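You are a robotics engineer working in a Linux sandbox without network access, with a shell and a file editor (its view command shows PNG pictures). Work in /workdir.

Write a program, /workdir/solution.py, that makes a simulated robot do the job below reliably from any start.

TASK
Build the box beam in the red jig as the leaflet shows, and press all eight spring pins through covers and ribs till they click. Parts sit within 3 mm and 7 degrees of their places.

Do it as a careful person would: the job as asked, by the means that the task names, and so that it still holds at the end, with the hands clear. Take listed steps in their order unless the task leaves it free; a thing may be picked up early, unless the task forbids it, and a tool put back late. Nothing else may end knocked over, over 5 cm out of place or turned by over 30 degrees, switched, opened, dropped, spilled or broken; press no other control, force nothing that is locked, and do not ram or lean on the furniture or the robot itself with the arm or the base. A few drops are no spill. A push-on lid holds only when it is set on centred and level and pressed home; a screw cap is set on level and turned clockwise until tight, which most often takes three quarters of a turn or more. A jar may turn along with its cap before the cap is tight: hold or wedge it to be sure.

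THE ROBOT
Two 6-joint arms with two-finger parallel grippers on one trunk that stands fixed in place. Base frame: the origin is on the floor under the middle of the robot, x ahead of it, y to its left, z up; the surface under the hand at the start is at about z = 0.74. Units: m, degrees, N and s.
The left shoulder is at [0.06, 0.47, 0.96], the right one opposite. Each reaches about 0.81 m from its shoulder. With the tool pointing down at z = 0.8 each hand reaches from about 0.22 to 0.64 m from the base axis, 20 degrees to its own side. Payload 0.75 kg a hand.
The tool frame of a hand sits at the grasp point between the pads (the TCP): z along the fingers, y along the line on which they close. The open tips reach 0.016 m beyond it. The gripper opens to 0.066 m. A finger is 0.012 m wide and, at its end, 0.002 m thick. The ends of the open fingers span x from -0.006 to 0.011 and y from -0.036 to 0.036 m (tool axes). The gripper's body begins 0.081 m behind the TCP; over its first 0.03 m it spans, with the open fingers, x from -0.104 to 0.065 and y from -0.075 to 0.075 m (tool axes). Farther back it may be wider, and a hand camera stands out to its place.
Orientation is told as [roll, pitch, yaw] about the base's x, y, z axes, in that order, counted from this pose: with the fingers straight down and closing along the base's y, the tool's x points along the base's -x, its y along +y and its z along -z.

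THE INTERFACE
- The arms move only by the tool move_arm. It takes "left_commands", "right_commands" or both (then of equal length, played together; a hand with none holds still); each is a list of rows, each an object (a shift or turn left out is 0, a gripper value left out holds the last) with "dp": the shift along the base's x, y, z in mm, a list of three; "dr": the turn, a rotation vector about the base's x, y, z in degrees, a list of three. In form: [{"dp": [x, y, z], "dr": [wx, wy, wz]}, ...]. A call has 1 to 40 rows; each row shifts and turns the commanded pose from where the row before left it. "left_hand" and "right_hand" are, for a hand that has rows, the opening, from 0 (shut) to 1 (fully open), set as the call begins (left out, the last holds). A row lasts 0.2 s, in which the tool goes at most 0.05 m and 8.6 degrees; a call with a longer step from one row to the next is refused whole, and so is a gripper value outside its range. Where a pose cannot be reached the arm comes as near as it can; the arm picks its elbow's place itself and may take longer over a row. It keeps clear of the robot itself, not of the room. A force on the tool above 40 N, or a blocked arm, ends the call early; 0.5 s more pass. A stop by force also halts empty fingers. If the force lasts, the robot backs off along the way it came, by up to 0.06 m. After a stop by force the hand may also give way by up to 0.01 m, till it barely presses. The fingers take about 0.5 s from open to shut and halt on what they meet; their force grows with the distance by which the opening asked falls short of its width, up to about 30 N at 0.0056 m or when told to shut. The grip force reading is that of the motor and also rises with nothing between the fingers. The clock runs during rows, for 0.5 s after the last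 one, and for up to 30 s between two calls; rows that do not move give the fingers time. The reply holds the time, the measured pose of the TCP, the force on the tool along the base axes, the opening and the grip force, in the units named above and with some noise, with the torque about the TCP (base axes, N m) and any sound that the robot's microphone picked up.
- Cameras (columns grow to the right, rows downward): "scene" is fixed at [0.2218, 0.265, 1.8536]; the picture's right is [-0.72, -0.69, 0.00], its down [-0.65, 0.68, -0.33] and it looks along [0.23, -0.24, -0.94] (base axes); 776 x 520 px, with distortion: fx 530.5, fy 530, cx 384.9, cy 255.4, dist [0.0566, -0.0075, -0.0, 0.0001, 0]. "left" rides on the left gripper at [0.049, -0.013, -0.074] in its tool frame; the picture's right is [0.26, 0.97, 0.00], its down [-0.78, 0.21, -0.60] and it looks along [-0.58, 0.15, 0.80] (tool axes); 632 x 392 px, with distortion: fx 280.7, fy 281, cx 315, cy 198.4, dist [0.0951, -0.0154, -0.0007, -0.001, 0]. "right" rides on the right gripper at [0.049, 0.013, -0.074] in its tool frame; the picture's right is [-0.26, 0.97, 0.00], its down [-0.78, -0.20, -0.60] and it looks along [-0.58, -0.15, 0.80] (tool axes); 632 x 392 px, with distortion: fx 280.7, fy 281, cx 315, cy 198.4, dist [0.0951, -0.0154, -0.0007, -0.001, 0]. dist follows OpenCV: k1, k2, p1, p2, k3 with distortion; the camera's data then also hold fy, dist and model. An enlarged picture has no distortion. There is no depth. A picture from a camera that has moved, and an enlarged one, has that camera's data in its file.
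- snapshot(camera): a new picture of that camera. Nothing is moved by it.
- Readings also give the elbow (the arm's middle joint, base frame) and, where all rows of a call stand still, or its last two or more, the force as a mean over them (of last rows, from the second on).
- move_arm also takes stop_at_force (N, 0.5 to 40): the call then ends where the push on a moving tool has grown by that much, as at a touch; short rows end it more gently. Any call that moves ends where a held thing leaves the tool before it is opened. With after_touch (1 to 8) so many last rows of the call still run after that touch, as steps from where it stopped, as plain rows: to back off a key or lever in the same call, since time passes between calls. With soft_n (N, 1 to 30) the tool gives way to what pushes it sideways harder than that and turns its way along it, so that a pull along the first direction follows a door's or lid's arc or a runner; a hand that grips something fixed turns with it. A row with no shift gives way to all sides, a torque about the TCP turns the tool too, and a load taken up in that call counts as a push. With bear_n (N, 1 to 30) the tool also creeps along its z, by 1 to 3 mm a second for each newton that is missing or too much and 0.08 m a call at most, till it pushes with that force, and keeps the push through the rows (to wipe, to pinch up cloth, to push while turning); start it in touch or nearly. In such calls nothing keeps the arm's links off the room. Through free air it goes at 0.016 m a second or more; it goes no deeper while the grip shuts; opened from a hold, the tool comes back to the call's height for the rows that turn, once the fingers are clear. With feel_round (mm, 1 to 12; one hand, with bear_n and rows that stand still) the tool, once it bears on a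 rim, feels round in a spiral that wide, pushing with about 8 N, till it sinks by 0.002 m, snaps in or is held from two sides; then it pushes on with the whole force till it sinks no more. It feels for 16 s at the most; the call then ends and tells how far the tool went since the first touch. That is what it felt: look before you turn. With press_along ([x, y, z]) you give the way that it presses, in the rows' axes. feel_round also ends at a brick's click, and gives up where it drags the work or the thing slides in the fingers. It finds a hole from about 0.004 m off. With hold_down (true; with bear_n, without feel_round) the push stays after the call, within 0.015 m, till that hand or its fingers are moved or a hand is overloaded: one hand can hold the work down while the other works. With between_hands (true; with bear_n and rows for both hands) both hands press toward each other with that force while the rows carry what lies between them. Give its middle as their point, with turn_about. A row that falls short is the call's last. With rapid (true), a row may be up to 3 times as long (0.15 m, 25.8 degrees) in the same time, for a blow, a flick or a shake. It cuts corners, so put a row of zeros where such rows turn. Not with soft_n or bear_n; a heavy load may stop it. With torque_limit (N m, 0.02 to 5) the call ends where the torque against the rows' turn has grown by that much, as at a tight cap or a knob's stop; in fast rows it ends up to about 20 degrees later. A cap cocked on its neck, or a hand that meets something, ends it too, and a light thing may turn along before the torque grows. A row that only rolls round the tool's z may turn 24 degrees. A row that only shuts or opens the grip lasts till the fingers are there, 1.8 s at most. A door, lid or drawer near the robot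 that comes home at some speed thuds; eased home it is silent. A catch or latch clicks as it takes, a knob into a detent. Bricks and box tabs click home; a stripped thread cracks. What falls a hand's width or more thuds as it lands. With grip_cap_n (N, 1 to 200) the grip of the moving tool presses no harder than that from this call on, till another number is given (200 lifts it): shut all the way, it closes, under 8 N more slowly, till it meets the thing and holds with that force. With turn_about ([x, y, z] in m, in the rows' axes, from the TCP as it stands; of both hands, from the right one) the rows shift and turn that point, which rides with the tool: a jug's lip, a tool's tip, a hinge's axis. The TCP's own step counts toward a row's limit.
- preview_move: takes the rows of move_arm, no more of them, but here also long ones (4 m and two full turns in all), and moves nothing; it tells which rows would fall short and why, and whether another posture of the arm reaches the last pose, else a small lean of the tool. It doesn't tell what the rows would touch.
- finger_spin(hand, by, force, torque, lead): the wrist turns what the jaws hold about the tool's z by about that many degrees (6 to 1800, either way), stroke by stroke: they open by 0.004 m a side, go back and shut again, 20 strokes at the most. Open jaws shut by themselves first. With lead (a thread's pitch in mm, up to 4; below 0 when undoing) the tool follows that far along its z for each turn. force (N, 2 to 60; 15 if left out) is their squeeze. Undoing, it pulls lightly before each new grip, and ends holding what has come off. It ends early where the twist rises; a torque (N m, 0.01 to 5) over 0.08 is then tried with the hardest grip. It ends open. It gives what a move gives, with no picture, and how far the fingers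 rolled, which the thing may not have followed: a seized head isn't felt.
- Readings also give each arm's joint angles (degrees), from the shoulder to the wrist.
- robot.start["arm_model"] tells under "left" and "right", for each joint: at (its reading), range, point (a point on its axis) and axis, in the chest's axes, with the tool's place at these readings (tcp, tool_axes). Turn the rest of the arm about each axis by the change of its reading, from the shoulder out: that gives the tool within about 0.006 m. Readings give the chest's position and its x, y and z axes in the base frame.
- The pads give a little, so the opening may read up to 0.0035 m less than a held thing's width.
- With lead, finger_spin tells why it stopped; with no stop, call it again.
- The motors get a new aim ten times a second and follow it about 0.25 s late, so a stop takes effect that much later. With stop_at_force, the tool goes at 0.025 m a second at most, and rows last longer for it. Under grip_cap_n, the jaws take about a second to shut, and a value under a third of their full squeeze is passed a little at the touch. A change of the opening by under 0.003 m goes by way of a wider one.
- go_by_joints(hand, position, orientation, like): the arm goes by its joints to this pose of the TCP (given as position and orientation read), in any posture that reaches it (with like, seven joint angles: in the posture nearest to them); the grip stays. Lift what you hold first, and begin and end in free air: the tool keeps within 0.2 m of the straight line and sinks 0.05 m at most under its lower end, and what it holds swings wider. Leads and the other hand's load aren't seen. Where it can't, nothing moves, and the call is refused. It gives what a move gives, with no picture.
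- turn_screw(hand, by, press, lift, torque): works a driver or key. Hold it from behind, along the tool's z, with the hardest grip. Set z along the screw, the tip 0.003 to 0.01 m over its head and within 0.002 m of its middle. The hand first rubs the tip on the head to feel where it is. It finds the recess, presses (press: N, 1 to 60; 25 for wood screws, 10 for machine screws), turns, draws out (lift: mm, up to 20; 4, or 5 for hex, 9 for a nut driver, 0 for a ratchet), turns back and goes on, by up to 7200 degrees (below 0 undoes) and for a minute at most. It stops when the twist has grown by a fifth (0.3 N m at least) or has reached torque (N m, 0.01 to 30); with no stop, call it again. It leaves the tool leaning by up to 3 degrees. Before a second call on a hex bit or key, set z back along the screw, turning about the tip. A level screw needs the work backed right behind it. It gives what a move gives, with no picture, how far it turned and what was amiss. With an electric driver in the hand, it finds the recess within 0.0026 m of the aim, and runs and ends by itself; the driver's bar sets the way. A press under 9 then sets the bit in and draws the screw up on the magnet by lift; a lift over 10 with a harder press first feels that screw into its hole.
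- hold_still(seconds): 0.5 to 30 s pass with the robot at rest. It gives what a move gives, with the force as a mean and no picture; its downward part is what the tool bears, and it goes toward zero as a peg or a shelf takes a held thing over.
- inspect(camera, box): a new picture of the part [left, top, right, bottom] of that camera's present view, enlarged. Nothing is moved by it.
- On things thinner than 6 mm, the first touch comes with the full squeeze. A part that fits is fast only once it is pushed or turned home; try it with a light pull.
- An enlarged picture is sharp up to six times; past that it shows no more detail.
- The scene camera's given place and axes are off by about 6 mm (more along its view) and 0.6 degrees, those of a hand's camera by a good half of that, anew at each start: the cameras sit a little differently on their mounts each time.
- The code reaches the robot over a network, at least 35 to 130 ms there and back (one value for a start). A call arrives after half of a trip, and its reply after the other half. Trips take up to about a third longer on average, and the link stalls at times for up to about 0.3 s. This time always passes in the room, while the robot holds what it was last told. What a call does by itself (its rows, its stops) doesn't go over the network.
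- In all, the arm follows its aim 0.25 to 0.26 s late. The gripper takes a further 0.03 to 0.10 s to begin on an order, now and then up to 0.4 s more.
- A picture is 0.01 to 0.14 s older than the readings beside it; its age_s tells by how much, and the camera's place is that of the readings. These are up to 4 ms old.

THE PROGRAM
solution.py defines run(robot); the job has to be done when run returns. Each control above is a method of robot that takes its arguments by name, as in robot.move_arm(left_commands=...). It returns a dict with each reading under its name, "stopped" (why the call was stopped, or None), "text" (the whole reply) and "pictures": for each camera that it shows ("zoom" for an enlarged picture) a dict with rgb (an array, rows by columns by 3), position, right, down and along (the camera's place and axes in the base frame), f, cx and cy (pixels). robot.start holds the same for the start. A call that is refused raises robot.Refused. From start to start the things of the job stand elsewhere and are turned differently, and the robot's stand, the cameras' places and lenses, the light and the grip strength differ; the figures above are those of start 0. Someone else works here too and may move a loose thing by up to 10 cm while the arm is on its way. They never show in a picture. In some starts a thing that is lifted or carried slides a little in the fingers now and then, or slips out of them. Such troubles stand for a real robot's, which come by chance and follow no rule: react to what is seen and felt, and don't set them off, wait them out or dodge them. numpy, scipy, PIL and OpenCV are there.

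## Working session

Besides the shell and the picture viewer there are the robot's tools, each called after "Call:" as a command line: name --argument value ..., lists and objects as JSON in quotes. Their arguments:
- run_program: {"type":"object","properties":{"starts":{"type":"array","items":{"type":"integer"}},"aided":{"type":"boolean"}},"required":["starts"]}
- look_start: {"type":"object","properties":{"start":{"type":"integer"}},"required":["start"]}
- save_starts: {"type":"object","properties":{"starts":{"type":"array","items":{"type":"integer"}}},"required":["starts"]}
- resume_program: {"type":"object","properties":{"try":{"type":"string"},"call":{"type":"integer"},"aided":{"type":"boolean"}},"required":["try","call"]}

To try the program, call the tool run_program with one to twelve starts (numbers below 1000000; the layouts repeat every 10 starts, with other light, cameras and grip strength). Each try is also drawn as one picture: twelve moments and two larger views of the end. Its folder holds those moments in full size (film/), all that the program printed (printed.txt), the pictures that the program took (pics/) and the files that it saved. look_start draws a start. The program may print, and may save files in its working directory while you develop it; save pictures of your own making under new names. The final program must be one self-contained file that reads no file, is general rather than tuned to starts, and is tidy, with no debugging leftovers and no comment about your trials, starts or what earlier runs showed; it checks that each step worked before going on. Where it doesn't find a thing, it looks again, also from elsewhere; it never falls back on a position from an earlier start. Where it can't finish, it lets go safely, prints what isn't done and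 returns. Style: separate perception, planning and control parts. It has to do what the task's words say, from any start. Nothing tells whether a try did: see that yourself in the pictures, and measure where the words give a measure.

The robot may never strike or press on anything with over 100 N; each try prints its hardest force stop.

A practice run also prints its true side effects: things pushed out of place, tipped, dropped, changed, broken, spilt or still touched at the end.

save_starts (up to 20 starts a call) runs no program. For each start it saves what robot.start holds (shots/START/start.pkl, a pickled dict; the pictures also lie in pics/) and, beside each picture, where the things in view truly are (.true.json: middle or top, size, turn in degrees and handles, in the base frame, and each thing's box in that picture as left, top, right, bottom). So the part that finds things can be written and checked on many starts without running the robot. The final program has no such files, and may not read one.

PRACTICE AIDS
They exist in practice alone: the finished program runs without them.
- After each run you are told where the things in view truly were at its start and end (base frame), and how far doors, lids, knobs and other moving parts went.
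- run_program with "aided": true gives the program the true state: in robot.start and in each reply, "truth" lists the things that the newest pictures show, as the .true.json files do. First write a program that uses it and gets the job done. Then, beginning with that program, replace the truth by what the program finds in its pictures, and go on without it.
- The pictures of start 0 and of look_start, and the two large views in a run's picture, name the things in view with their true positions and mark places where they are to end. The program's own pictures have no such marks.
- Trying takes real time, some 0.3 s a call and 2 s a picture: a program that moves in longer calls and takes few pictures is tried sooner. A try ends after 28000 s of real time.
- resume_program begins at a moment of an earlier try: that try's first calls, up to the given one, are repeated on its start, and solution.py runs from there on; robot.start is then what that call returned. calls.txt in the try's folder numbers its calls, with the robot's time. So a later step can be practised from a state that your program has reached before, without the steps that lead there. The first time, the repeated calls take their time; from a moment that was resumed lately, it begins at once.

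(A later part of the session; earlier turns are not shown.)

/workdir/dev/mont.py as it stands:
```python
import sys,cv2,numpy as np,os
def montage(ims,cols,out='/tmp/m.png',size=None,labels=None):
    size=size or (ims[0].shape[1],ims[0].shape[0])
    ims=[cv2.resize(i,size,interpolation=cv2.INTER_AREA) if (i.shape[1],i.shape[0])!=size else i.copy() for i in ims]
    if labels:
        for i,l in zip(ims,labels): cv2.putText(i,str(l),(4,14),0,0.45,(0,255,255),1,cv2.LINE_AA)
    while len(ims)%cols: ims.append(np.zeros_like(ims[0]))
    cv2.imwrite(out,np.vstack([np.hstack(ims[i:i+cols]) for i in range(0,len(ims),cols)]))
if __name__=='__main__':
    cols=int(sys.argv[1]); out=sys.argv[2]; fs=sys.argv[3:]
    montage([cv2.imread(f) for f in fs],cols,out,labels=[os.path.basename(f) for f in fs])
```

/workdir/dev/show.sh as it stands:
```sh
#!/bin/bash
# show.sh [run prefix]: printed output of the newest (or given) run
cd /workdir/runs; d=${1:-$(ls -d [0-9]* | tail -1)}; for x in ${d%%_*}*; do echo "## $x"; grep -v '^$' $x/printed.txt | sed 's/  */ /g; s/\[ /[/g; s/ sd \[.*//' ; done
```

```bash
cd /workdir; dev/show.sh | cut -c1-200
```

```text
## 031_start1
PICK baffle [545. 328. 780.] by left t25H o22 w2 sk0 cost 1.3 final False
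 [247] recognise BAFFLE sup 0.62/0.48 n 124 d [2.33 -0.3 -0.05 -0.25 0.02 -0.35]
 [248] glide off [0.9 -0.3 0.5 0.1 -0.2 0.1]
 [249] step h4.0 off [0.94 -0.66 4.48] rot [0.1 -0.2 0.5] F [1.9 -1.1 4.6]
 [250] step h0.0 off [-0.18 -0.43 -0.17] rot [0.1 -0.3 0.1] F [1.6 -1.1 4.6]
 [251] grip 0 -> 1.3 force 33.2
 [252] glide off [-0.6 0.7 -1.2 -0.2 0.2 0. ]
 [253] check_hold BAFFLE sup 0.65/0.54 n 178 d [0.65 0.29 0.33 0.52 -0.36 0.06]
 [253] check_hold BAFFLE sup 0.74/0.71 n 178 d [2.64 0.19 0.3 0.46 -0.78 0.2 ]
HAND OVER [330. -60. 890.] t25H t52H
 [255] check_hold BAFFLE sup 0.70/0.62 n 178 d [0.53 -0.4 0.25 -0.22 -0.27 0.22]
 [255] check_hold BAFFLE sup 0.74/0.70 n 178 d [1.7 -1.25 0.41 -0.55 -0.56 0.32]
 [258] glide off [1.2 -0.7 -1.4 -0.2 -0. 0.2]
 [259] hand_over BAFFLE sup 0.66/0.42 n 159 d [0.66 -1.43 0.12 0.12 0.21 -0.22]
 [260] glide off [-0.3 0.1 -0.4 0. 0.2 -0.3]
 [262] grip 0 -> 1.2 force 33.0
 [263] grip 18 -> 17.9 force 0.0
 [264] glide off [0.3 -0.5 -1.3 0.1 0. -0. ]
 [267] check_hold BAFFLE sup 0.68/0.54 n 108 d [0.15 0.18 0.1 0.28 -0.17 -0.18]
 [267] check_hold BAFFLE sup 0.70/0.61 n 108 d [1.12 0.1 0.31 0.35 -0.84 -0.26]
BUILD IN baffle [-128. 0. 2.] by right t52H bend 87
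 [270] check_hold BAFFLE sup 0.63/0.60 n 107 d [-0.46 0.27 -0.23 0.24 0.26 0.05]
 [270] check_hold BAFFLE sup 0.64/0.56 n 105 d [-1.48 0.3 -0.03 0.29 1.11 0.08]
 [270] seen_place beam sup 0.53/0.50 n 148 d [-0.5 0.46 0.78 0.06 -0.06 0.1 ]
 [273] seen_place beam sup 0.64/0.62 n 343 d [-0.91 0.11 -0.65 0.12 0.02 0.06]
 [274] look_across BAFFLE sup 0.75/0.71 n 342 d [-1.87 -1.49 -1.91 -0.52 -0.23 -0.22]
 [277] check_hold BAFFLE sup 0.54/0.30 n 92 d [0.19 0.6 0.45 -0.18 -0.18 0.69]
 [277] check_hold BAFFLE sup 0.62/0.48 n 103 d [0.72 1.37 2.69 0.57 -0.08 0.24]
 [277] check_hold BAFFLE sup 0.51/0.17 n 29 d [-10.72 0.66 0.77 -0.25 7.2 1.72]
the baffle is not seen in the fingers
 [278] glide off [1. -0.4 0.8 -0. 0. -0.3]
 [279] check_hold BAFFLE sup 0.50/0.28 n 92 d [0.17 0.56 0.37 -0.12 -0.18 0.77]
 [279] check_hold BAFFLE sup 0.58/0.58 n 107 d [1.55 1.51 3.1 0.77 -0.55 0.35]
BUILD IN baffle [-128. 0. 2.] by right t52H bend 86
 [281] check_hold BAFFLE sup 0.60/0.49 n 106 d [-0.31 0.02 -0.11 -0.03 0.18 -0.12]
 [281] check_hold BAFFLE sup 0.62/0.54 n 104 d [-1.61 -0.07 0.03 -0.12 1.29 -0.17]
 [281] seen_place beam sup 0.57/0.51 n 157 d [-0.33 0.23 0.6 0.05 -0.17 0.03]
 [284] seen_place beam sup 0.64/0.63 n 341 d [-0.7 0.12 -0.57 0.11 0. 0.04]
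 [285] look_across BAFFLE sup 0.77/0.76 n 300 d [-0.89 -1.31 -2.46 -0.58 0.27 -0.16]
 [288] check_hold BAFFLE sup 0.56/0.30 n 96 d [0.15 0.57 0.39 -0.14 -0.12 0.59]
 [288] check_hold BAFFLE sup 0.62/0.52 n 106 d [0.05 1.19 2.34 0.44 0.4 0.12]
 [288] check_hold BAFFLE sup 0.50/0.17 n 35 d [-11.89 1.11 0.61 0.14 8.67 1.6 ]
 [288] seen_place beam sup 0.55/0.49 n 173 d [-0.37 0.12 0.59 0.06 -0.15 0.02]
 [289] glide off [0.3 -0.5 -1.1 -0.2 -0.2 -0.1]
 [290] step h51.0 off [1.08 0.09 52.08] rot [-0.5 0.1 -0.1] F [-5.8 -9. 2.6]
 [291] step h47.0 off [0.01 0.9 47.22] rot [-0.1 -0.2 -0.3] F [1.2 2.2 4.1]
 [292] check_hold BAFFLE sup 0.59/0.33 n 96 d [0.02 0.2 0.14 0.09 0.02 -0.14]
 [292] check_hold BAFFLE sup 0.62/0.53 n 105 d [0.43 0.69 1.56 0.64 0.24 -0.4 ]
 [292] seen_place beam sup 0.59/0.33 n 127 d [-0.06 0.33 0.33 -0.05 -0.14 0.02]
 [293] step h36.0 off [-0.96 0.21 35.38] rot [0.3 0. 0. ] F [0.8 2. 3.4]
 [294] step h19.0 off [-1.05 -1.21 18.18] rot [-0.2 0.5 -0.3] F [-6. -6.3 3.3]
 [295] step h8.0 off [0.45 0. 9.84] rot [-0.1 0. 0.2] F [-3.8 -1.6 8.5]
 [296] step h0.0 off [0.06 -1. -1.88] rot [-0.3 0.4 0. ] F [-4.8 -5.5 3.9]
 [297] grip 22 -> 22.1 force 0.1
 [298] glide off [0.2 -0.6 0.2 0.4 0.1 -0.3]
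 [299] seen_place beam sup 0.53/0.46 n 251 d [0.28 0.31 0.17 -0.05 0.03 0.13]
 [299] check_set BAFFLE sup 0.56/0.35 n 122 d [0.05 0.29 -0.08 0.13 0.29 0.05]
=== checkpoint call 299 (goal 8) t=650 cpu=4
PICK cover [679. -314. 748.] by right t32L o35 w15 sk0 cost 0.1 final False
 [301] recognise COVER sup 0.70/0.66 n 197 d [-2.65 -4.08 -2.17 -0.18 0.17 -0.36]
 [302] glide off [0.4 -1.4 -0.1 -0.1 -0.1 0.1]
 [303] step h4.0 off [0.16 -0.19 4.88] rot [0. -0.8 0.2] F [2. -0.8 3.4]
 [304] step h0.0 off [-0.15 -0.13 -1.07] rot [0.1 -0.3 0.3] F [-14. -1. 4.3]
 [305] grip 0 -> 15.8 force 32.7
 [306] glide off [0. -1.8 -0.1 -0.3 -0.2 -0.1]
 [307] check_hold COVER sup 0.59/0.56 n 205 d [0.06 -0.1 -0.54 -0.2 -0.08 -0.17]
 [307] check_hold COVER sup 0.59/0.56 n 205 d [0.13 -0.08 -0.63 -0.29 -0.11 -0.2 ]
SET DOWN [341. 110. 740.] t32L
 [308] move_arm: heard: thud / stopped in row 12 (right hand): the held thing left the tool; the commanded pose is now the measured one
the right arm's move ended early: stopped in row 12 (right hand): the held thing left the tool; the commanded pose is now the measured one
 [311] check_hold COVER sup 0.06/0.01 n 163 d [-0.18 0.26 0.24 0.1 0.28 -0.46]
 [311] check_hold COVER sup 0.10/0.02 n 347 d [1.36 -0.61 3.1 -11.49 9.51 0.93]
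 [311] check_hold COVER sup 0.08/0.02 n 456 d [0.3 -2.68 4.7 -15.8 20.99 3.94]
SURVEY cov[676 -316 748] cov[628 -80 749] pin[451 -203 747] pin[325 -115 746] pin[402 -259 746] pin[330 -306 746] pin[282 -178 746] pin[324 -23 747] pin[439 -112 746] pin[527 -185 746]
PICK cover [676. -316. 748.] by right t47L o35 w15 sk0 cost 2.8 final True
 [326] recognise COVER sup 0.69/0.68 n 213 d [-2.39 -3.28 -2.21 -0.11 -0.01 -0.47]
 [327] glide off [-0.1 -0.9 0.5 -0.3 -0. -0. ]
 [328] step h4.0 off [-0.13 -0.73 4.59] rot [-0.3 -0. 0. ] F [-9.1 -1.4 6.1]
 [329] step h0.0 off [0.39 -0.55 -0.28] rot [-0.2 0. -0. ] F [-8. -0.9 5.6]
 [330] grip 0 -> 15.6 force 33.4
 [331] glide off [0.7 -0.2 0.5 -0.2 -0. 0.1]
 [332] check_hold COVER sup 0.46/0.37 n 394 d [-0.11 -0.21 -0.23 -0.27 0.16 -0.01]
 [332] check_hold COVER sup 0.45/0.36 n 394 d [-0.06 -0.22 -0.3 -0.39 0.08 -0.09]
 [332] check_hold COVER sup 0.45/0.36 n 394 d [-0.05 -0.22 -0.3 -0.39 0.07 -0.09]
BUILD IN cover [64. 0. 40.] by right t47L bend 31
 [334] check_hold COVER sup 0.47/0.40 n 389 d [-0.17 0.13 0.1 0.31 0.58 0.84]
 [334] check_hold COVER sup 0.46/0.38 n 388 d [-0.37 0.32 0.22 0.6 0.98 1.4 ]
 [334] check_hold COVER sup 0.47/0.39 n 389 d [-0.2 0.18 0.15 0.35 0.8 0.92]
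 [334] seen_place beam sup 0.52/0.47 n 54 d [0.99 0.01 0.37 0.02 -0.04 -0.03]
 [335] glide off [-0.5 -0.5 -1.7 -0.4 0.2 -0.1]
 [336] step h45.0 off [-0.32 -0.33 46.5 ] rot [-0.4 0.4 -0.3] F [-15.2 -10.7 0.5]
 [337] step h41.0 off [0.32 0.34 40. ] rot [-0.6 0.5 -0.2] F [-14.1 -10.2 2.1]
 [338] check_hold COVER sup 0.47/0.39 n 393 d [0.11 -0.18 0.16 -0.05 -0.23 -0.81]
 [338] check_hold COVER sup 0.47/0.39 n 391 d [0.19 -0.16 0.15 -0.04 -0.33 -0.9 ]
 [338] check_hold COVER sup 0.47/0.39 n 392 d [0.19 -0.16 0.14 -0.04 -0.33 -0.9 ]
 [338] seen_place beam sup 0.58/0.45 n 62 d [1.21 0.71 0.17 -0.01 -0.06 -0.09]
 [339] step h34.0 off [-0.06 0.06 33.89] rot [-0.2 -0.1 -0.6] F [1.5 0.8 2.7]
 [340] step h28.0 off [0.61 0.46 27.95] rot [-0.5 0.3 -0.9] F [-12.3 -10.7 1.4]
 [341] step h26.0 off [-0.3 0.28 25.55] rot [-1.3 1.3 -0.8] F [-4.3 -2.1 -4.8]
 [342] step h18.0 off [0.78 2.32 23.05] rot [0.3 0. -0.5] F [-1.4 -0.5 5.3]
the cover doesn't get past the end baffle, 23 mm short
 [343] glide off [1.7 -1.1 0.9 -0.1 -0.2 -0.4]
 [344] check_hold COVER sup 0.47/0.43 n 390 d [-0.26 -0.03 0.16 0.88 0.2 1.06]
 [344] check_hold COVER sup 0.48/0.43 n 389 d [-0.39 0.1 0.29 1.11 0.33 1.29]
 [344] check_hold COVER sup 0.48/0.43 n 389 d [-0.41 0.11 0.3 1.13 0.33 1.31]
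BUILD IN cover [64. 0. 40.] by right t46L bend 32
 [346] check_hold COVER sup 0.50/0.44 n 387 d [-0.03 0.56 0.09 0.54 0.2 -0.03]
 [346] check_hold COVER sup 0.50/0.44 n 388 d [-0.01 0.61 0.1 0.59 0.26 -0.04]
 [346] check_hold COVER sup 0.50/0.44 n 386 d [-0.02 0.62 0.11 0.59 0.27 -0.02]
 [346] seen_place beam sup 0.43/0.30 n 50 d [1.21 0.12 0.54 0.02 -0.03 -0.03]
 [347] glide off [0.4 -0.4 0.5 0. -0. -0.1]
 [348] step h45.0 off [0.16 -0.03 44.28] rot [0. -0. -0.] F [-0.1 -0.4 2.7]
 [349] step h41.0 off [0.92 0.03 41.87] rot [-0.2 0.3 -0.3] F [-14.2 -10.6 2.3]
 [350] check_hold COVER sup 0.48/0.40 n 392 d [0.14 -0.29 0.09 -0.28 -0.15 -0.9 ]
 [350] check_hold COVER sup 0.46/0.39 n 386 d [-0.16 -0.13 0.03 -0.18 0.52 0.36]
 [350] check_hold COVER sup 0.46/0.39 n 386 d [-0.1 -0.12 0.03 -0.14 0.24 0.09]
 [350] seen_place beam sup 0.58/0.48 n 59 d [1.26 0.56 -0.13 0.01 -0.09 -0.13]
 [351] step h34.0 off [0.42 0. 34.41] rot [-0.3 -0. -0.7] F [-0.5 -0.9 3.6]
 [352] step h28.0 off [-0.49 -0.18 27.73] rot [-0.1 -0.1 -0.7] F [1.3 0.7 1.7]
 [353] step h26.0 off [-1.62 2.2 25.21] rot [-0.3 0.5 -0.7] F [8.3 8.6 -2.4]
 [354] step h18.0 off [0.16 -0.74 19.48] rot [-0.3 0.2 -0.4] F [-10.9 -8.3 2.3]
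 [355] glide off [-1.2 -0.4 -0.1 0.2 0.2 0.4]
 [356] check_hold COVER sup 0.27/0.14 n 391 d [0.07 -0.38 0.11 0.8 -0.17 0.2 ]
 [356] check_hold COVER sup 0.27/0.15 n 389 d [-0.19 0.12 0.34 1.21 0.03 0.89]
 [356] check_hold COVER sup 0.13/0.10 n 311 d [-3.28 27.42 3.43 15.37 0.21 6.48]
the cover is not seen in the fingers
 [357] glide off [-2.2 1. -2.4 -0. 0.2 0.3]
 [358] check_hold COVER sup 0.50/0.42 n 391 d [0.13 0.03 -0.22 -0.1 -0.25 -0.18]
 [358] check_hold COVER sup 0.50/0.42 n 391 d [0.17 0.05 -0.26 -0.11 -0.3 -0.21]
 [358] check_hold COVER sup 0.50/0.42 n 391 d [0.18 0.05 -0.26 -0.11 -0.31 -0.21]
BUILD IN cover [64. 0. 40.] by right t46L bend 30
 [360] check_hold COVER sup 0.50/0.44 n 387 d [-0.23 0.27 0.1 0.51 0.4 0.93]
 [360] check_hold COVER sup 0.50/0.44 n 386 d [-0.28 0.3 0.12 0.54 0.52 1. ]
 [360] check_hold COVER sup 0.50/0.44 n 386 d [-0.29 0.31 0.16 0.59 0.51 1.02]
 [360] seen_place beam sup 0.53/0.40 n 48 d [0.95 -0.13 0.12 0.01 -0.04 -0.04]
 [361] glide off [0.1 0.1 -0.1 0.1 -0.1 0.2]
 [362] step h45.0 off [-1.28 -0.06 44.83] rot [-0.1 0.5 -0. ] F [-12.3 -11. 1.3]
 [363] step h41.0 off [-0.48 -0.03 40.47] rot [-0.2 0.5 0. ] F [-13.1 -11.1 1.4]
 [364] check_hold COVER sup 0.48/0.43 n 387 d [-0.04 -0.09 0.04 -0.12 0.19 -0. ]
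 [364] check_hold COVER sup 0.48/0.43 n 387 d [-0.04 -0.1 0.04 -0.13 0.23 -0. ]
 [364] check_hold COVER sup 0.48/0.43 n 387 d [-0.04 -0.09 0.04 -0.13 0.24 -0. ]
 [364] seen_place beam sup 0.57/0.46 n 53 d [1.34 0.58 -0.21 -0. -0.06 -0.11]
 [365] step h34.0 off [0.39 0.21 35.28] rot [-0.4 0.8 0.2] F [-13.7 -11.4 2.5]
 [366] step h28.0 off [0.49 1.18 31.06] rot [-0.3 0.5 0.3] F [-8.3 -5.6 2. ]
the cover doesn't get past the middle baffle, 31 mm short
 [367] glide off [2.1 -0.2 2.2 0. -0.4 -0.4]
 [368] check_hold COVER sup 0.51/0.47 n 388 d [-0. -0.07 -0.01 -0.05 -0.1 0. ]
 [368] check_hold COVER sup 0.51/0.46 n 389 d [-0.03 -0.11 -0.01 -0.06 -0.16 0.02]
 [368] check_hold COVER sup 0.51/0.46 n 390 d [-0.03 -0.12 -0. -0.05 -0.16 0.02]
BUILD IN cover [64. 0. 40.] by right t46L bend 31
 [370] check_hold COVER sup 0.51/0.44 n 385 d [-0.03 0.22 0.1 0.32 0.03 0.08]
 [370] check_hold COVER sup 0.50/0.44 n 386 d [-0.05 0.23 0.13 0.36 0.05 0.1 ]
 [370] check_hold COVER sup 0.50/0.44 n 386 d [-0.05 0.23 0.13 0.36 0.05 0.1 ]
 [370] seen_place beam sup 0.52/0.45 n 46 d [1.22 -0.07 0.34 0.01 -0.03 -0.03]
 [371] glide off [1.4 0.6 2.6 0.4 -0.3 0.1]
 [372] step h45.0 off [0.01 0.85 46.32] rot [0.5 -0.3 0.4] F [1.5 -0.1 3.3]
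 [373] step h41.0 off [-0.16 -0.09 39.81] rot [0.2 0.2 0.3] F [-14.1 -10.7 1.5]
 [374] check_hold COVER sup 0.47/0.42 n 387 d [0.01 -0.15 -0.09 -0.26 0.06 -0.08]
 [374] check_hold COVER sup 0.48/0.41 n 390 d [0.3 -0.29 -0.1 -0.43 -0.38 -1.11]
 [374] check_hold COVER sup 0.48/0.41 n 389 d [0.31 -0.28 -0.12 -0.44 -0.4 -1.12]
 [374] seen_place beam sup 0.56/0.44 n 55 d [1.37 0.55 -0.02 0. -0.05 -0.1 ]
 [375] step h34.0 off [0.21 0.23 34.92] rot [0.2 -0.2 0.4] F [2.1 1.7 1.4]
 [376] step h28.0 off [-0.49 -0. 28.71] rot [-0. 0.1 0.5] F [-9.2 -7.7 2.4]
 [377] step h26.0 off [0.82 0.06 26.09] rot [-0.3 0.5 0.4] F [8.9 7.9 -5.1]
 [378] step h18.0 off [0.58 0.61 19.14] rot [0.4 -0.2 0.5] F [2.8 0.7 1.8]
 [379] glide off [-0.8 0.4 0.1 -0.1 0.1 -0.1]
 [380] check_hold COVER sup 0.28/0.12 n 389 d [0.2 0.2 -0.14 -0.26 -0.47 -0.69]
 [380] check_hold COVER sup 0.28/0.21 n 383 d [0.7 10.69 -0.07 -1.61 1.15 -2.22]
 [380] check_hold COVER sup 0.17/0.13 n 324 d [-1.81 25.2 3.18 15.21 0.34 4.82]
the cover is not seen in the fingers
 [381] glide off [0.2 1. 1.3 0. -0.3 -0.1]
 [382] check_hold COVER sup 0.48/0.40 n 387 d [-0.06 0.08 0.06 0.16 -0.06 0.08]
 [382] check_hold COVER sup 0.48/0.41 n 387 d [-0.07 0.03 0.05 0.11 -0.07 0.05]
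 [382] check_hold COVER sup 0.48/0.41 n 388 d [-0.08 0.07 0.08 0.18 -0.09 0.1 ]
BUILD IN cover [64. 0. 40.] by right t45L bend 31
 [384] check_hold COVER sup 0.49/0.42 n 385 d [0.06 0.08 -0.06 0.02 -0. 0.01]
 [384] check_hold COVER sup 0.49/0.42 n 385 d [0.08 0.1 -0.08 0.01 0. -0.01]
 [384] check_hold COVER sup 0.49/0.42 n 385 d [0.08 0.09 -0.08 0.01 -0.01 -0.02]
 [384] seen_place beam sup 0.52/0.45 n 48 d [0.96 -0.38 0.67 0.02 0.01 0.02]
 [385] glide off [-1.1 1.1 0.3 0. -0.1 -0.1]
 [386] step h45.0 off [-0.23 -1.41 42.64] rot [-0.3 0.5 -0. ] F [-14.2 -10. 2.8]
 [387] step h41.0 off [0.4 -0.1 40.67] rot [-0.2 0.6 -0.1] F [-13. -11.4 2.1]
 [388] check_hold COVER sup 0.48/0.43 n 386 d [0. -0.15 -0. -0.19 0.12 -0.1 ]
 [388] check_hold COVER sup 0.49/0.43 n 390 d [0.01 -0.17 0. -0.21 0.14 -0.12]
 [388] check_hold COVER sup 0.49/0.43 n 389 d [0.01 -0.18 0. -0.22 0.15 -0.13]
 [388] seen_place beam sup 0.59/0.48 n 55 d [1.35 0.69 -0.06 -0. -0.04 -0.1 ]
 [389] step h34.0 off [-0.24 -0.75 34.28] rot [-0.5 0.8 -0. ] F [-10.4 -10.4 2.6]
 [390] step h28.0 off [-0.88 0.38 28.16] rot [-0.5 0.9 0.1] F [-12.8 -11.5 3. ]
 [391] step h26.0 off [0.65 1.79 27.38] rot [-0.6 1. 0.1] F [10. 8.5 -5.7]
 [392] step h18.0 off [-0.51 0.76 18.72] rot [0.1 0.3 0.6] F [1.2 1.3 1.8]
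 [393] glide off [-1.4 0.5 -0.3 0.1 -0.2 0.1]
 [394] check_hold COVER sup 0.28/0.13 n 389 d [0.21 0.19 -0.16 -0.28 -0.47 -0.69]
 [394] check_hold COVER sup 0.23/0.11 n 378 d [0.68 11.27 -0.23 -1.46 0.25 -2.06]
 [394] check_hold COVER sup 0.17/0.12 n 322 d [-2.24 26.25 3.33 15.76 -0.04 5.41]
the cover is not seen in the fingers
 [395] glide off [0.1 -0.9 -0.8 -0.2 -0.1 -0.2]
 [396] check_hold COVER sup 0.49/0.43 n 387 d [-0.04 0.08 0.04 0.16 -0.1 0.06]
 [396] check_hold COVER sup 0.50/0.43 n 391 d [-0.09 0.06 0.11 0.21 -0.11 0.1 ]
 [396] check_hold COVER sup 0.50/0.43 n 389 d [-0.08 0.06 0.09 0.2 -0.12 0.1 ]
BUILD IN cover [64. 0. 40.] by right t45L bend 31
 [398] check_hold COVER sup 0.50/0.44 n 386 d [0.01 0.06 -0.01 0.05 0. 0.02]
 [398] check_hold COVER sup 0.50/0.43 n 386 d [0.01 0.07 0.02 0.08 0.02 0.02]
 [398] check_hold COVER sup 0.50/0.44 n 385 d [0.01 0.07 0.02 0.08 0.01 0.03]
 [398] seen_place beam sup 0.53/0.46 n 46 d [1.21 -0.14 0.25 0.01 -0.03 -0.04]
 [399] glide off [0.2 0.8 2.6 0.2 -0.3 -0. ]
 [400] step h45.0 off [-0.65 1. 45.23] rot [0.2 -0.2 0.3] F [0. -0.2 2.6]
 [401] step h41.0 off [-0.09 -0.17 40.41] rot [0.2 -0.1 0.4] F [0.2 0.8 2.6]
 [402] check_hold COVER sup 0.47/0.41 n 388 d [0.01 -0.13 -0.07 -0.21 0.04 -0.05]
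 [402] check_hold COVER sup 0.47/0.40 n 393 d [0.25 -0.37 -0.03 -0.43 -0.32 -1.11]
 [402] check_hold COVER sup 0.47/0.40 n 392 d [0.21 -0.41 -0. -0.43 -0.28 -1.06]
 [402] seen_place beam sup 0.56/0.42 n 55 d [1.05 0.55 0.02 -0. -0.05 -0.08]
 [403] step h34.0 off [-0.17 -0.01 34.54] rot [-0. -0.1 0.2] F [1.3 1.7 3.1]
 [404] step h28.0 off [-0.71 -0.71 26.71] rot [-0.4 0.3 0.2] F [-11.4 -9. 1.4]
 [405] step h26.0 off [-0.35 0.7 25.63] rot [-0.7 0.7 0.2] F [-3.3 -2.6 -3. ]
 [406] step h18.0 off [0.34 0.12 18.24] rot [-0. 0. 0.5] F [-1.4 -1.3 2.8]
 [407] glide off [-1.6 -0. -1.8 0. 0.2 0.1]
 [408] check_hold COVER sup 0.30/0.17 n 391 d [0.26 -0.25 0.04 0.18 -0.23 -0.58]
 [408] check_hold COVER sup 0.30/0.17 n 389 d [0.37 -0.61 0.07 0.05 -0.21 -0.86]
 [408] check_hold COVER sup 0.17/0.12 n 311 d [-1.05 27.72 1.76 15.38 1.61 3.99]
the cover is not seen in the fingers
 [409] glide off [-0.2 -0.4 -0.8 -0.1 0.1 0.1]
 [410] check_hold COVER sup 0.49/0.40 n 386 d [0. 0.11 0.05 0.18 -0.07 0.03]
 [410] check_hold COVER sup 0.49/0.40 n 387 d [-0.03 0.11 0.09 0.22 -0.06 0.06]
 [410] check_hold COVER sup 0.49/0.40 n 387 d [-0.04 0.11 0.1 0.22 -0.06 0.07]
BUILD IN cover [64. 0. 40.] by right t45L bend 31
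 [412] check_hold COVER sup 0.50/0.43 n 387 d [0.02 0.04 -0.04 -0. -0. -0.01]
 [412] check_hold COVER sup 0.50/0.43 n 389 d [0.02 0.05 0.03 0.06 0.02 -0. ]
 [412] check_hold COVER sup 0.50/0.43 n 385 d [0.02 0.05 0.02 0.06 0.03 0.01]
 [412] seen_place beam sup 0.53/0.41 n 44 d [1.28 -0.14 0.27 0.01 -0.04 -0.04]
 [413] glide off [0.2 0.3 0.2 -0. 0.1 -0. ]
 [414] step h45.0 off [0.29 -1.17 43.72] rot [-0.3 0.4 0.1] F [-10.1 -9. 2.7]
 [415] step h41.0 off [0.16 0. 39.51] rot [-0.4 0.5 -0. ] F [-12.8 -11.7 2.7]
 [416] check_hold COVER sup 0.47/0.41 n 387 d [-0.01 -0.13 -0.02 -0.19 0.1 -0.05]
 [416] check_hold COVER sup 0.48/0.41 n 392 d [0.2 -0.29 0.01 -0.26 -0.49 -0.95]
 [416] check_hold COVER sup 0.48/0.41 n 392 d [0.22 -0.34 0.02 -0.35 -0.35 -1.01]
 [416] seen_place beam sup 0.57/0.44 n 55 d [1.18 0.63 0.06 0. -0.05 -0.1 ]
 [417] step h34.0 off [0.49 0.25 34.21] rot [-0.2 0.3 0.1] F [-1.4 -0.8 2.8]
 [418] step h28.0 off [0.3 0.62 28.19] rot [-0.4 0.6 0.2] F [-15.1 -10.6 2.3]
 [419] step h26.0 off [1.22 0.08 26.3 ] rot [-1. 1.3 0. ] F [7.3 5.6 -7. ]
 [420] step h18.0 off [0.88 1.03 20.21] rot [-0. 0.1 0.2] F [2. 0.6 2.7]
 [421] glide off [0.3 0.6 0.1 0. -0.2 0.2]
 [422] check_hold COVER sup 0.28/0.13 n 392 d [0.18 -0.38 -0.06 -0.01 -0.28 -0.46]
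 [422] check_hold COVER sup 0.26/0.20 n 388 d [0.32 9.67 0.2 -1.82 1.61 -2.17]
 [422] check_hold COVER sup 0.18/0.13 n 323 d [-1.72 25.64 2.6 14.82 0.65 4.67]
the cover is not seen in the fingers
 [423] glide off [0.3 0.3 0.6 0. -0. -0.2]
 [424] check_hold COVER sup 0.46/0.39 n 388 d [0.03 -0.11 -0.05 -0.18 0.06 -0.11]
 [424] check_hold COVER sup 0.46/0.39 n 389 d [0.02 -0.12 -0.06 -0.18 0.02 -0.11]
 [424] check_hold COVER sup 0.46/0.39 n 390 d [0.03 -0.13 -0.06 -0.2 0.05 -0.11]
BUILD IN cover [64. 0. 40.] by right t46L bend 32
 [426] check_hold COVER sup 0.50/0.43 n 386 d [0.05 0.21 -0.07 0.2 -0.14 0.06]
 [426] check_hold COVER sup 0.50/0.42 n 385 d [0.04 0.24 -0.06 0.24 -0.16 0.09]
 [426] check_hold COVER sup 0.50/0.43 n 389 d [0.05 0.24 -0.05 0.24 -0.16 0.07]
 [426] seen_place beam sup 0.54/0.54 n 48 d [1.19 -0.1 0.34 0.01 -0.03 -0.04]
 [427] glide off [-0.8 1. 0.7 0.1 0. 0.2]
 [428] step h45.0 off [-0.38 0.72 45.73] rot [-0.1 0.4 0.2] F [-15.2 -11.1 1.2]
 [429] step h41.0 off [0.42 0.18 42.15] rot [0.1 0. 0.5] F [1.6 0.8 2.7]
 [430] check_hold COVER sup 0.48/0.41 n 386 d [-0.07 -0.12 0.1 -0.02 0.05 0.03]
 [430] check_hold COVER sup 0.48/0.41 n 389 d [-0.08 -0.16 0.12 -0.03 0.03 0.04]
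 [430] check_hold COVER sup 0.48/0.41 n 389 d [-0.1 -0.16 0.11 -0.04 0.01 0.04]
 [430] seen_place beam sup 0.57/0.49 n 56 d [1.42 0.53 0.03 0.02 -0.09 -0.14]
 [431] step h34.0 off [0.11 -0.75 31.9 ] rot [0. 0.3 0.3] F [-1.1 -1.3 2.3]
 [432] step h28.0 off [-0.19 0.17 26.64] rot [-0.2 0.5 0.1] F [-13.6 -11.4 2.5]
 [433] step h26.0 off [0.15 0.91 26.39] rot [-0.6 1. 0.4] F [-9.1 -7. -1.4]
 [434] step h18.0 off [-0. 0.57 17.01] rot [0.1 0.3 0.8] F [0.7 0. 2.8]
 [435] glide off [-0.3 0.7 -0.8 0.2 0. 0. ]
 [436] check_hold COVER sup 0.27/0.12 n 387 d [0.2 0.11 -0.15 -0.34 -0.38 -0.73]
 [436] check_hold COVER sup 0.21/0.09 n 382 d [0.69 10.5 -0.12 -1.54 0.58 -2.24]
 [436] check_hold COVER sup 0.16/0.11 n 315 d [-2.02 27.84 2.95 16.22 -0.57 5.42]
the cover is not seen in the fingers
 [437] glide off [-0.7 0.1 -2. -0.1 -0.3 -0.2]
 [438] check_hold COVER sup 0.49/0.43 n 387 d [-0.05 0.06 0.04 0.12 -0.06 0.05]
 [438] check_hold COVER sup 0.50/0.43 n 391 d [-0.06 0.03 0.06 0.11 -0.07 0.05]
 [438] check_hold COVER sup 0.49/0.43 n 390 d [-0.02 -0.02 0.01 -0.01 -0.01 -0.02]
BUILD IN cover [64. 0. 40.] by right t45L bend 31
 [440] check_hold COVER sup 0.50/0.43 n 386 d [0.03 0.07 -0.05 0.03 -0.05 0. ]
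 [440] check_hold COVER sup 0.50/0.43 n 385 d [0.04 0.07 -0.07 0.02 -0.06 -0. ]
 [440] check_hold COVER sup 0.50/0.43 n 386 d [0.04 0.08 -0.07 0.02 -0.06 -0. ]
 [440] seen_place beam sup 0.55/0.48 n 46 d [1.14 -0.1 0.25 0.01 -0.04 -0.03]
 [441] glide off [-0.8 -0.8 -3.4 -0.2 0.1 -0. ]
 [442] step h45.0 off [-0.36 -0.4 45.16] rot [-0.4 0.4 -0.1] F [-14.8 -10.2 1.3]
 [443] step h41.0 off [0.43 -1.04 41.09] rot [-0.5 0.4 0.1] F [-12. -9. 1.8]
 [444] check_hold COVER sup 0.47/0.41 n 387 d [-0. -0.15 0. -0.2 0.15 -0.07]
 [444] check_hold COVER sup 0.47/0.41 n 389 d [0. -0.18 0.01 -0.22 0.18 -0.1 ]
 [444] check_hold COVER sup 0.47/0.41 n 387 d [0. -0.15 -0. -0.21 0.17 -0.07]
 [444] seen_place beam sup 0.59/0.45 n 56 d [1.45 0.4 -0.12 0.02 -0.09 -0.15]
 [445] step h34.0 off [0.28 -0.59 33.52] rot [-0.8 0.8 0.1] F [-11.4 -11.3 3.2]
 [446] step h28.0 off [0.46 0.66 29.6 ] rot [-0.2 0.2 0.3] F [1.3 1.4 2.5]
 [447] step h26.0 off [0.35 1.48 27.12] rot [-0.6 0.6 0.3] F [6.6 4.9 -2.8]
 [448] step h18.0 off [-0.43 -0.44 17.4 ] rot [-0.2 0.3 0.7] F [0.7 0.4 2.8]
 [449] glide off [-0.2 -0. -0.2 0.1 0. 0. ]
 [450] check_hold COVER sup 0.25/0.13 n 388 d [0.17 0.13 -0.19 -0.34 -0.15 -0.36]
 [450] check_hold COVER sup 0.20/0.09 n 385 d [0.49 10.1 0. -1.58 0.71 -2.14]
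 [450] check_hold COVER sup 0.17/0.10 n 302 d [-3.04 29.21 7.59 21.36 0.78 6.45]
the cover is not seen in the fingers
 [451] glide off [-0.6 0.6 -0.4 0.1 0.1 0.2]
 [452] check_hold COVER sup 0.49/0.42 n 386 d [-0.01 0.1 -0.03 0.11 -0.06 0.1 ]
 [452] check_hold COVER sup 0.50/0.43 n 387 d [-0.02 0.08 -0.04 0.09 -0.09 0.09]
 [452] check_hold COVER sup 0.49/0.42 n 389 d [0.01 0.05 -0.05 0.02 -0.04 0.05]
Traceback (most recent call last):
 File "solution.py", line 2156, in run
 assert job.fill(GOALS[k]); checkpoint(job,k+1)
 ~~~~~~~~^^^^^^^^^^
AssertionError
```

View /workdir/runs/031_start1/film.png

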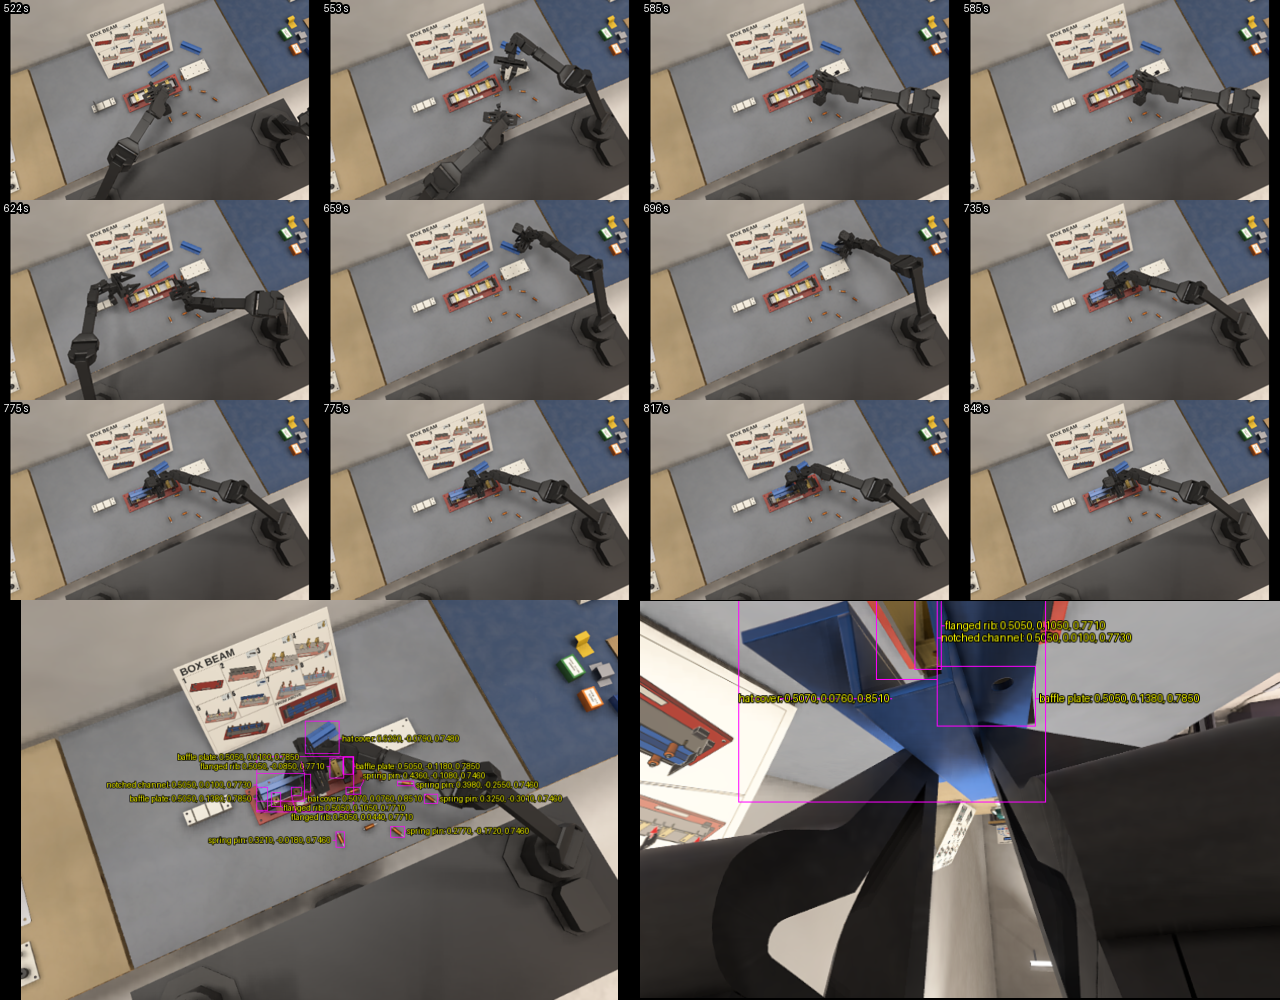

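```bash
cd /workdir/runs/031_start1; python3 ../../dev/mont.py 2 /tmp/m.png v374.jpg v380.jpg v274.jpg v277.jpg; python3 -c "
import cv2; a=cv2.imread('/tmp/m.png'); cv2.imwrite('/tmp/m.png',cv2.resize(a,None,fx=0.7,fy=0.7,interpolation=cv2.INTER_AREA))"
```

```text
(no output)
```

View /tmp/m.png

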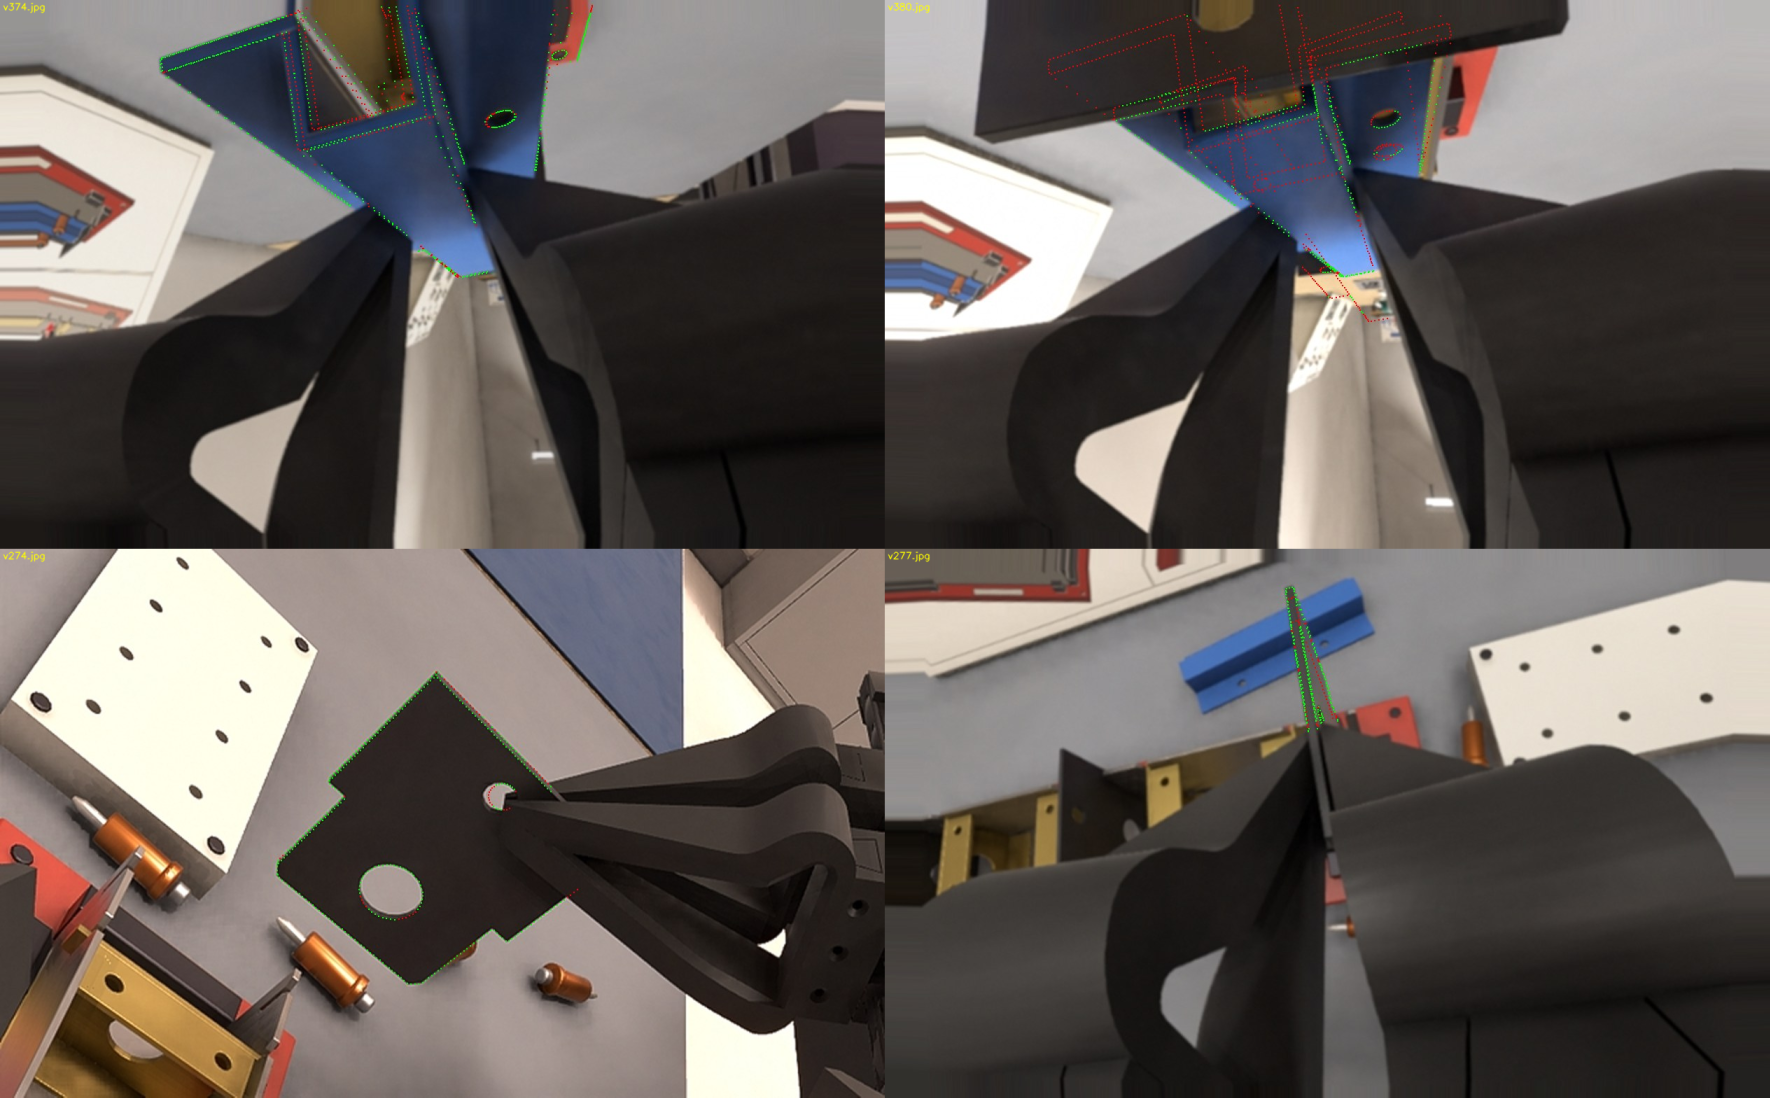

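```bash
cd /workdir/runs/031_start1; head -3 calls.txt; sed -n '243,248p;297,301p' calls.txt | cut -c1-160; ls | grep -v '^v'; du -sh .; df -h /workdir | tail -1
```

```text
1 0.8 s go_by_joints
2 9.4 s move_arm
3 10.1 s move_arm
243 519.8 s move_arm
244 522.3 s move_arm
245 522.4 s snapshot
246 528.8 s move_arm
247 528.8 s snapshot
248 531.7 s move_arm
297 646.7 s move_arm
298 649.7 s move_arm
299 649.7 s snapshot
300 659.3 s move_arm
301 659.4 s snapshot
calls.txt
ck_299.pkl
film
film.png
moves.pkl
pics
printed.txt
solution.py
31M	.
/dev/vda        252G  1.9G   80G   3% /
```

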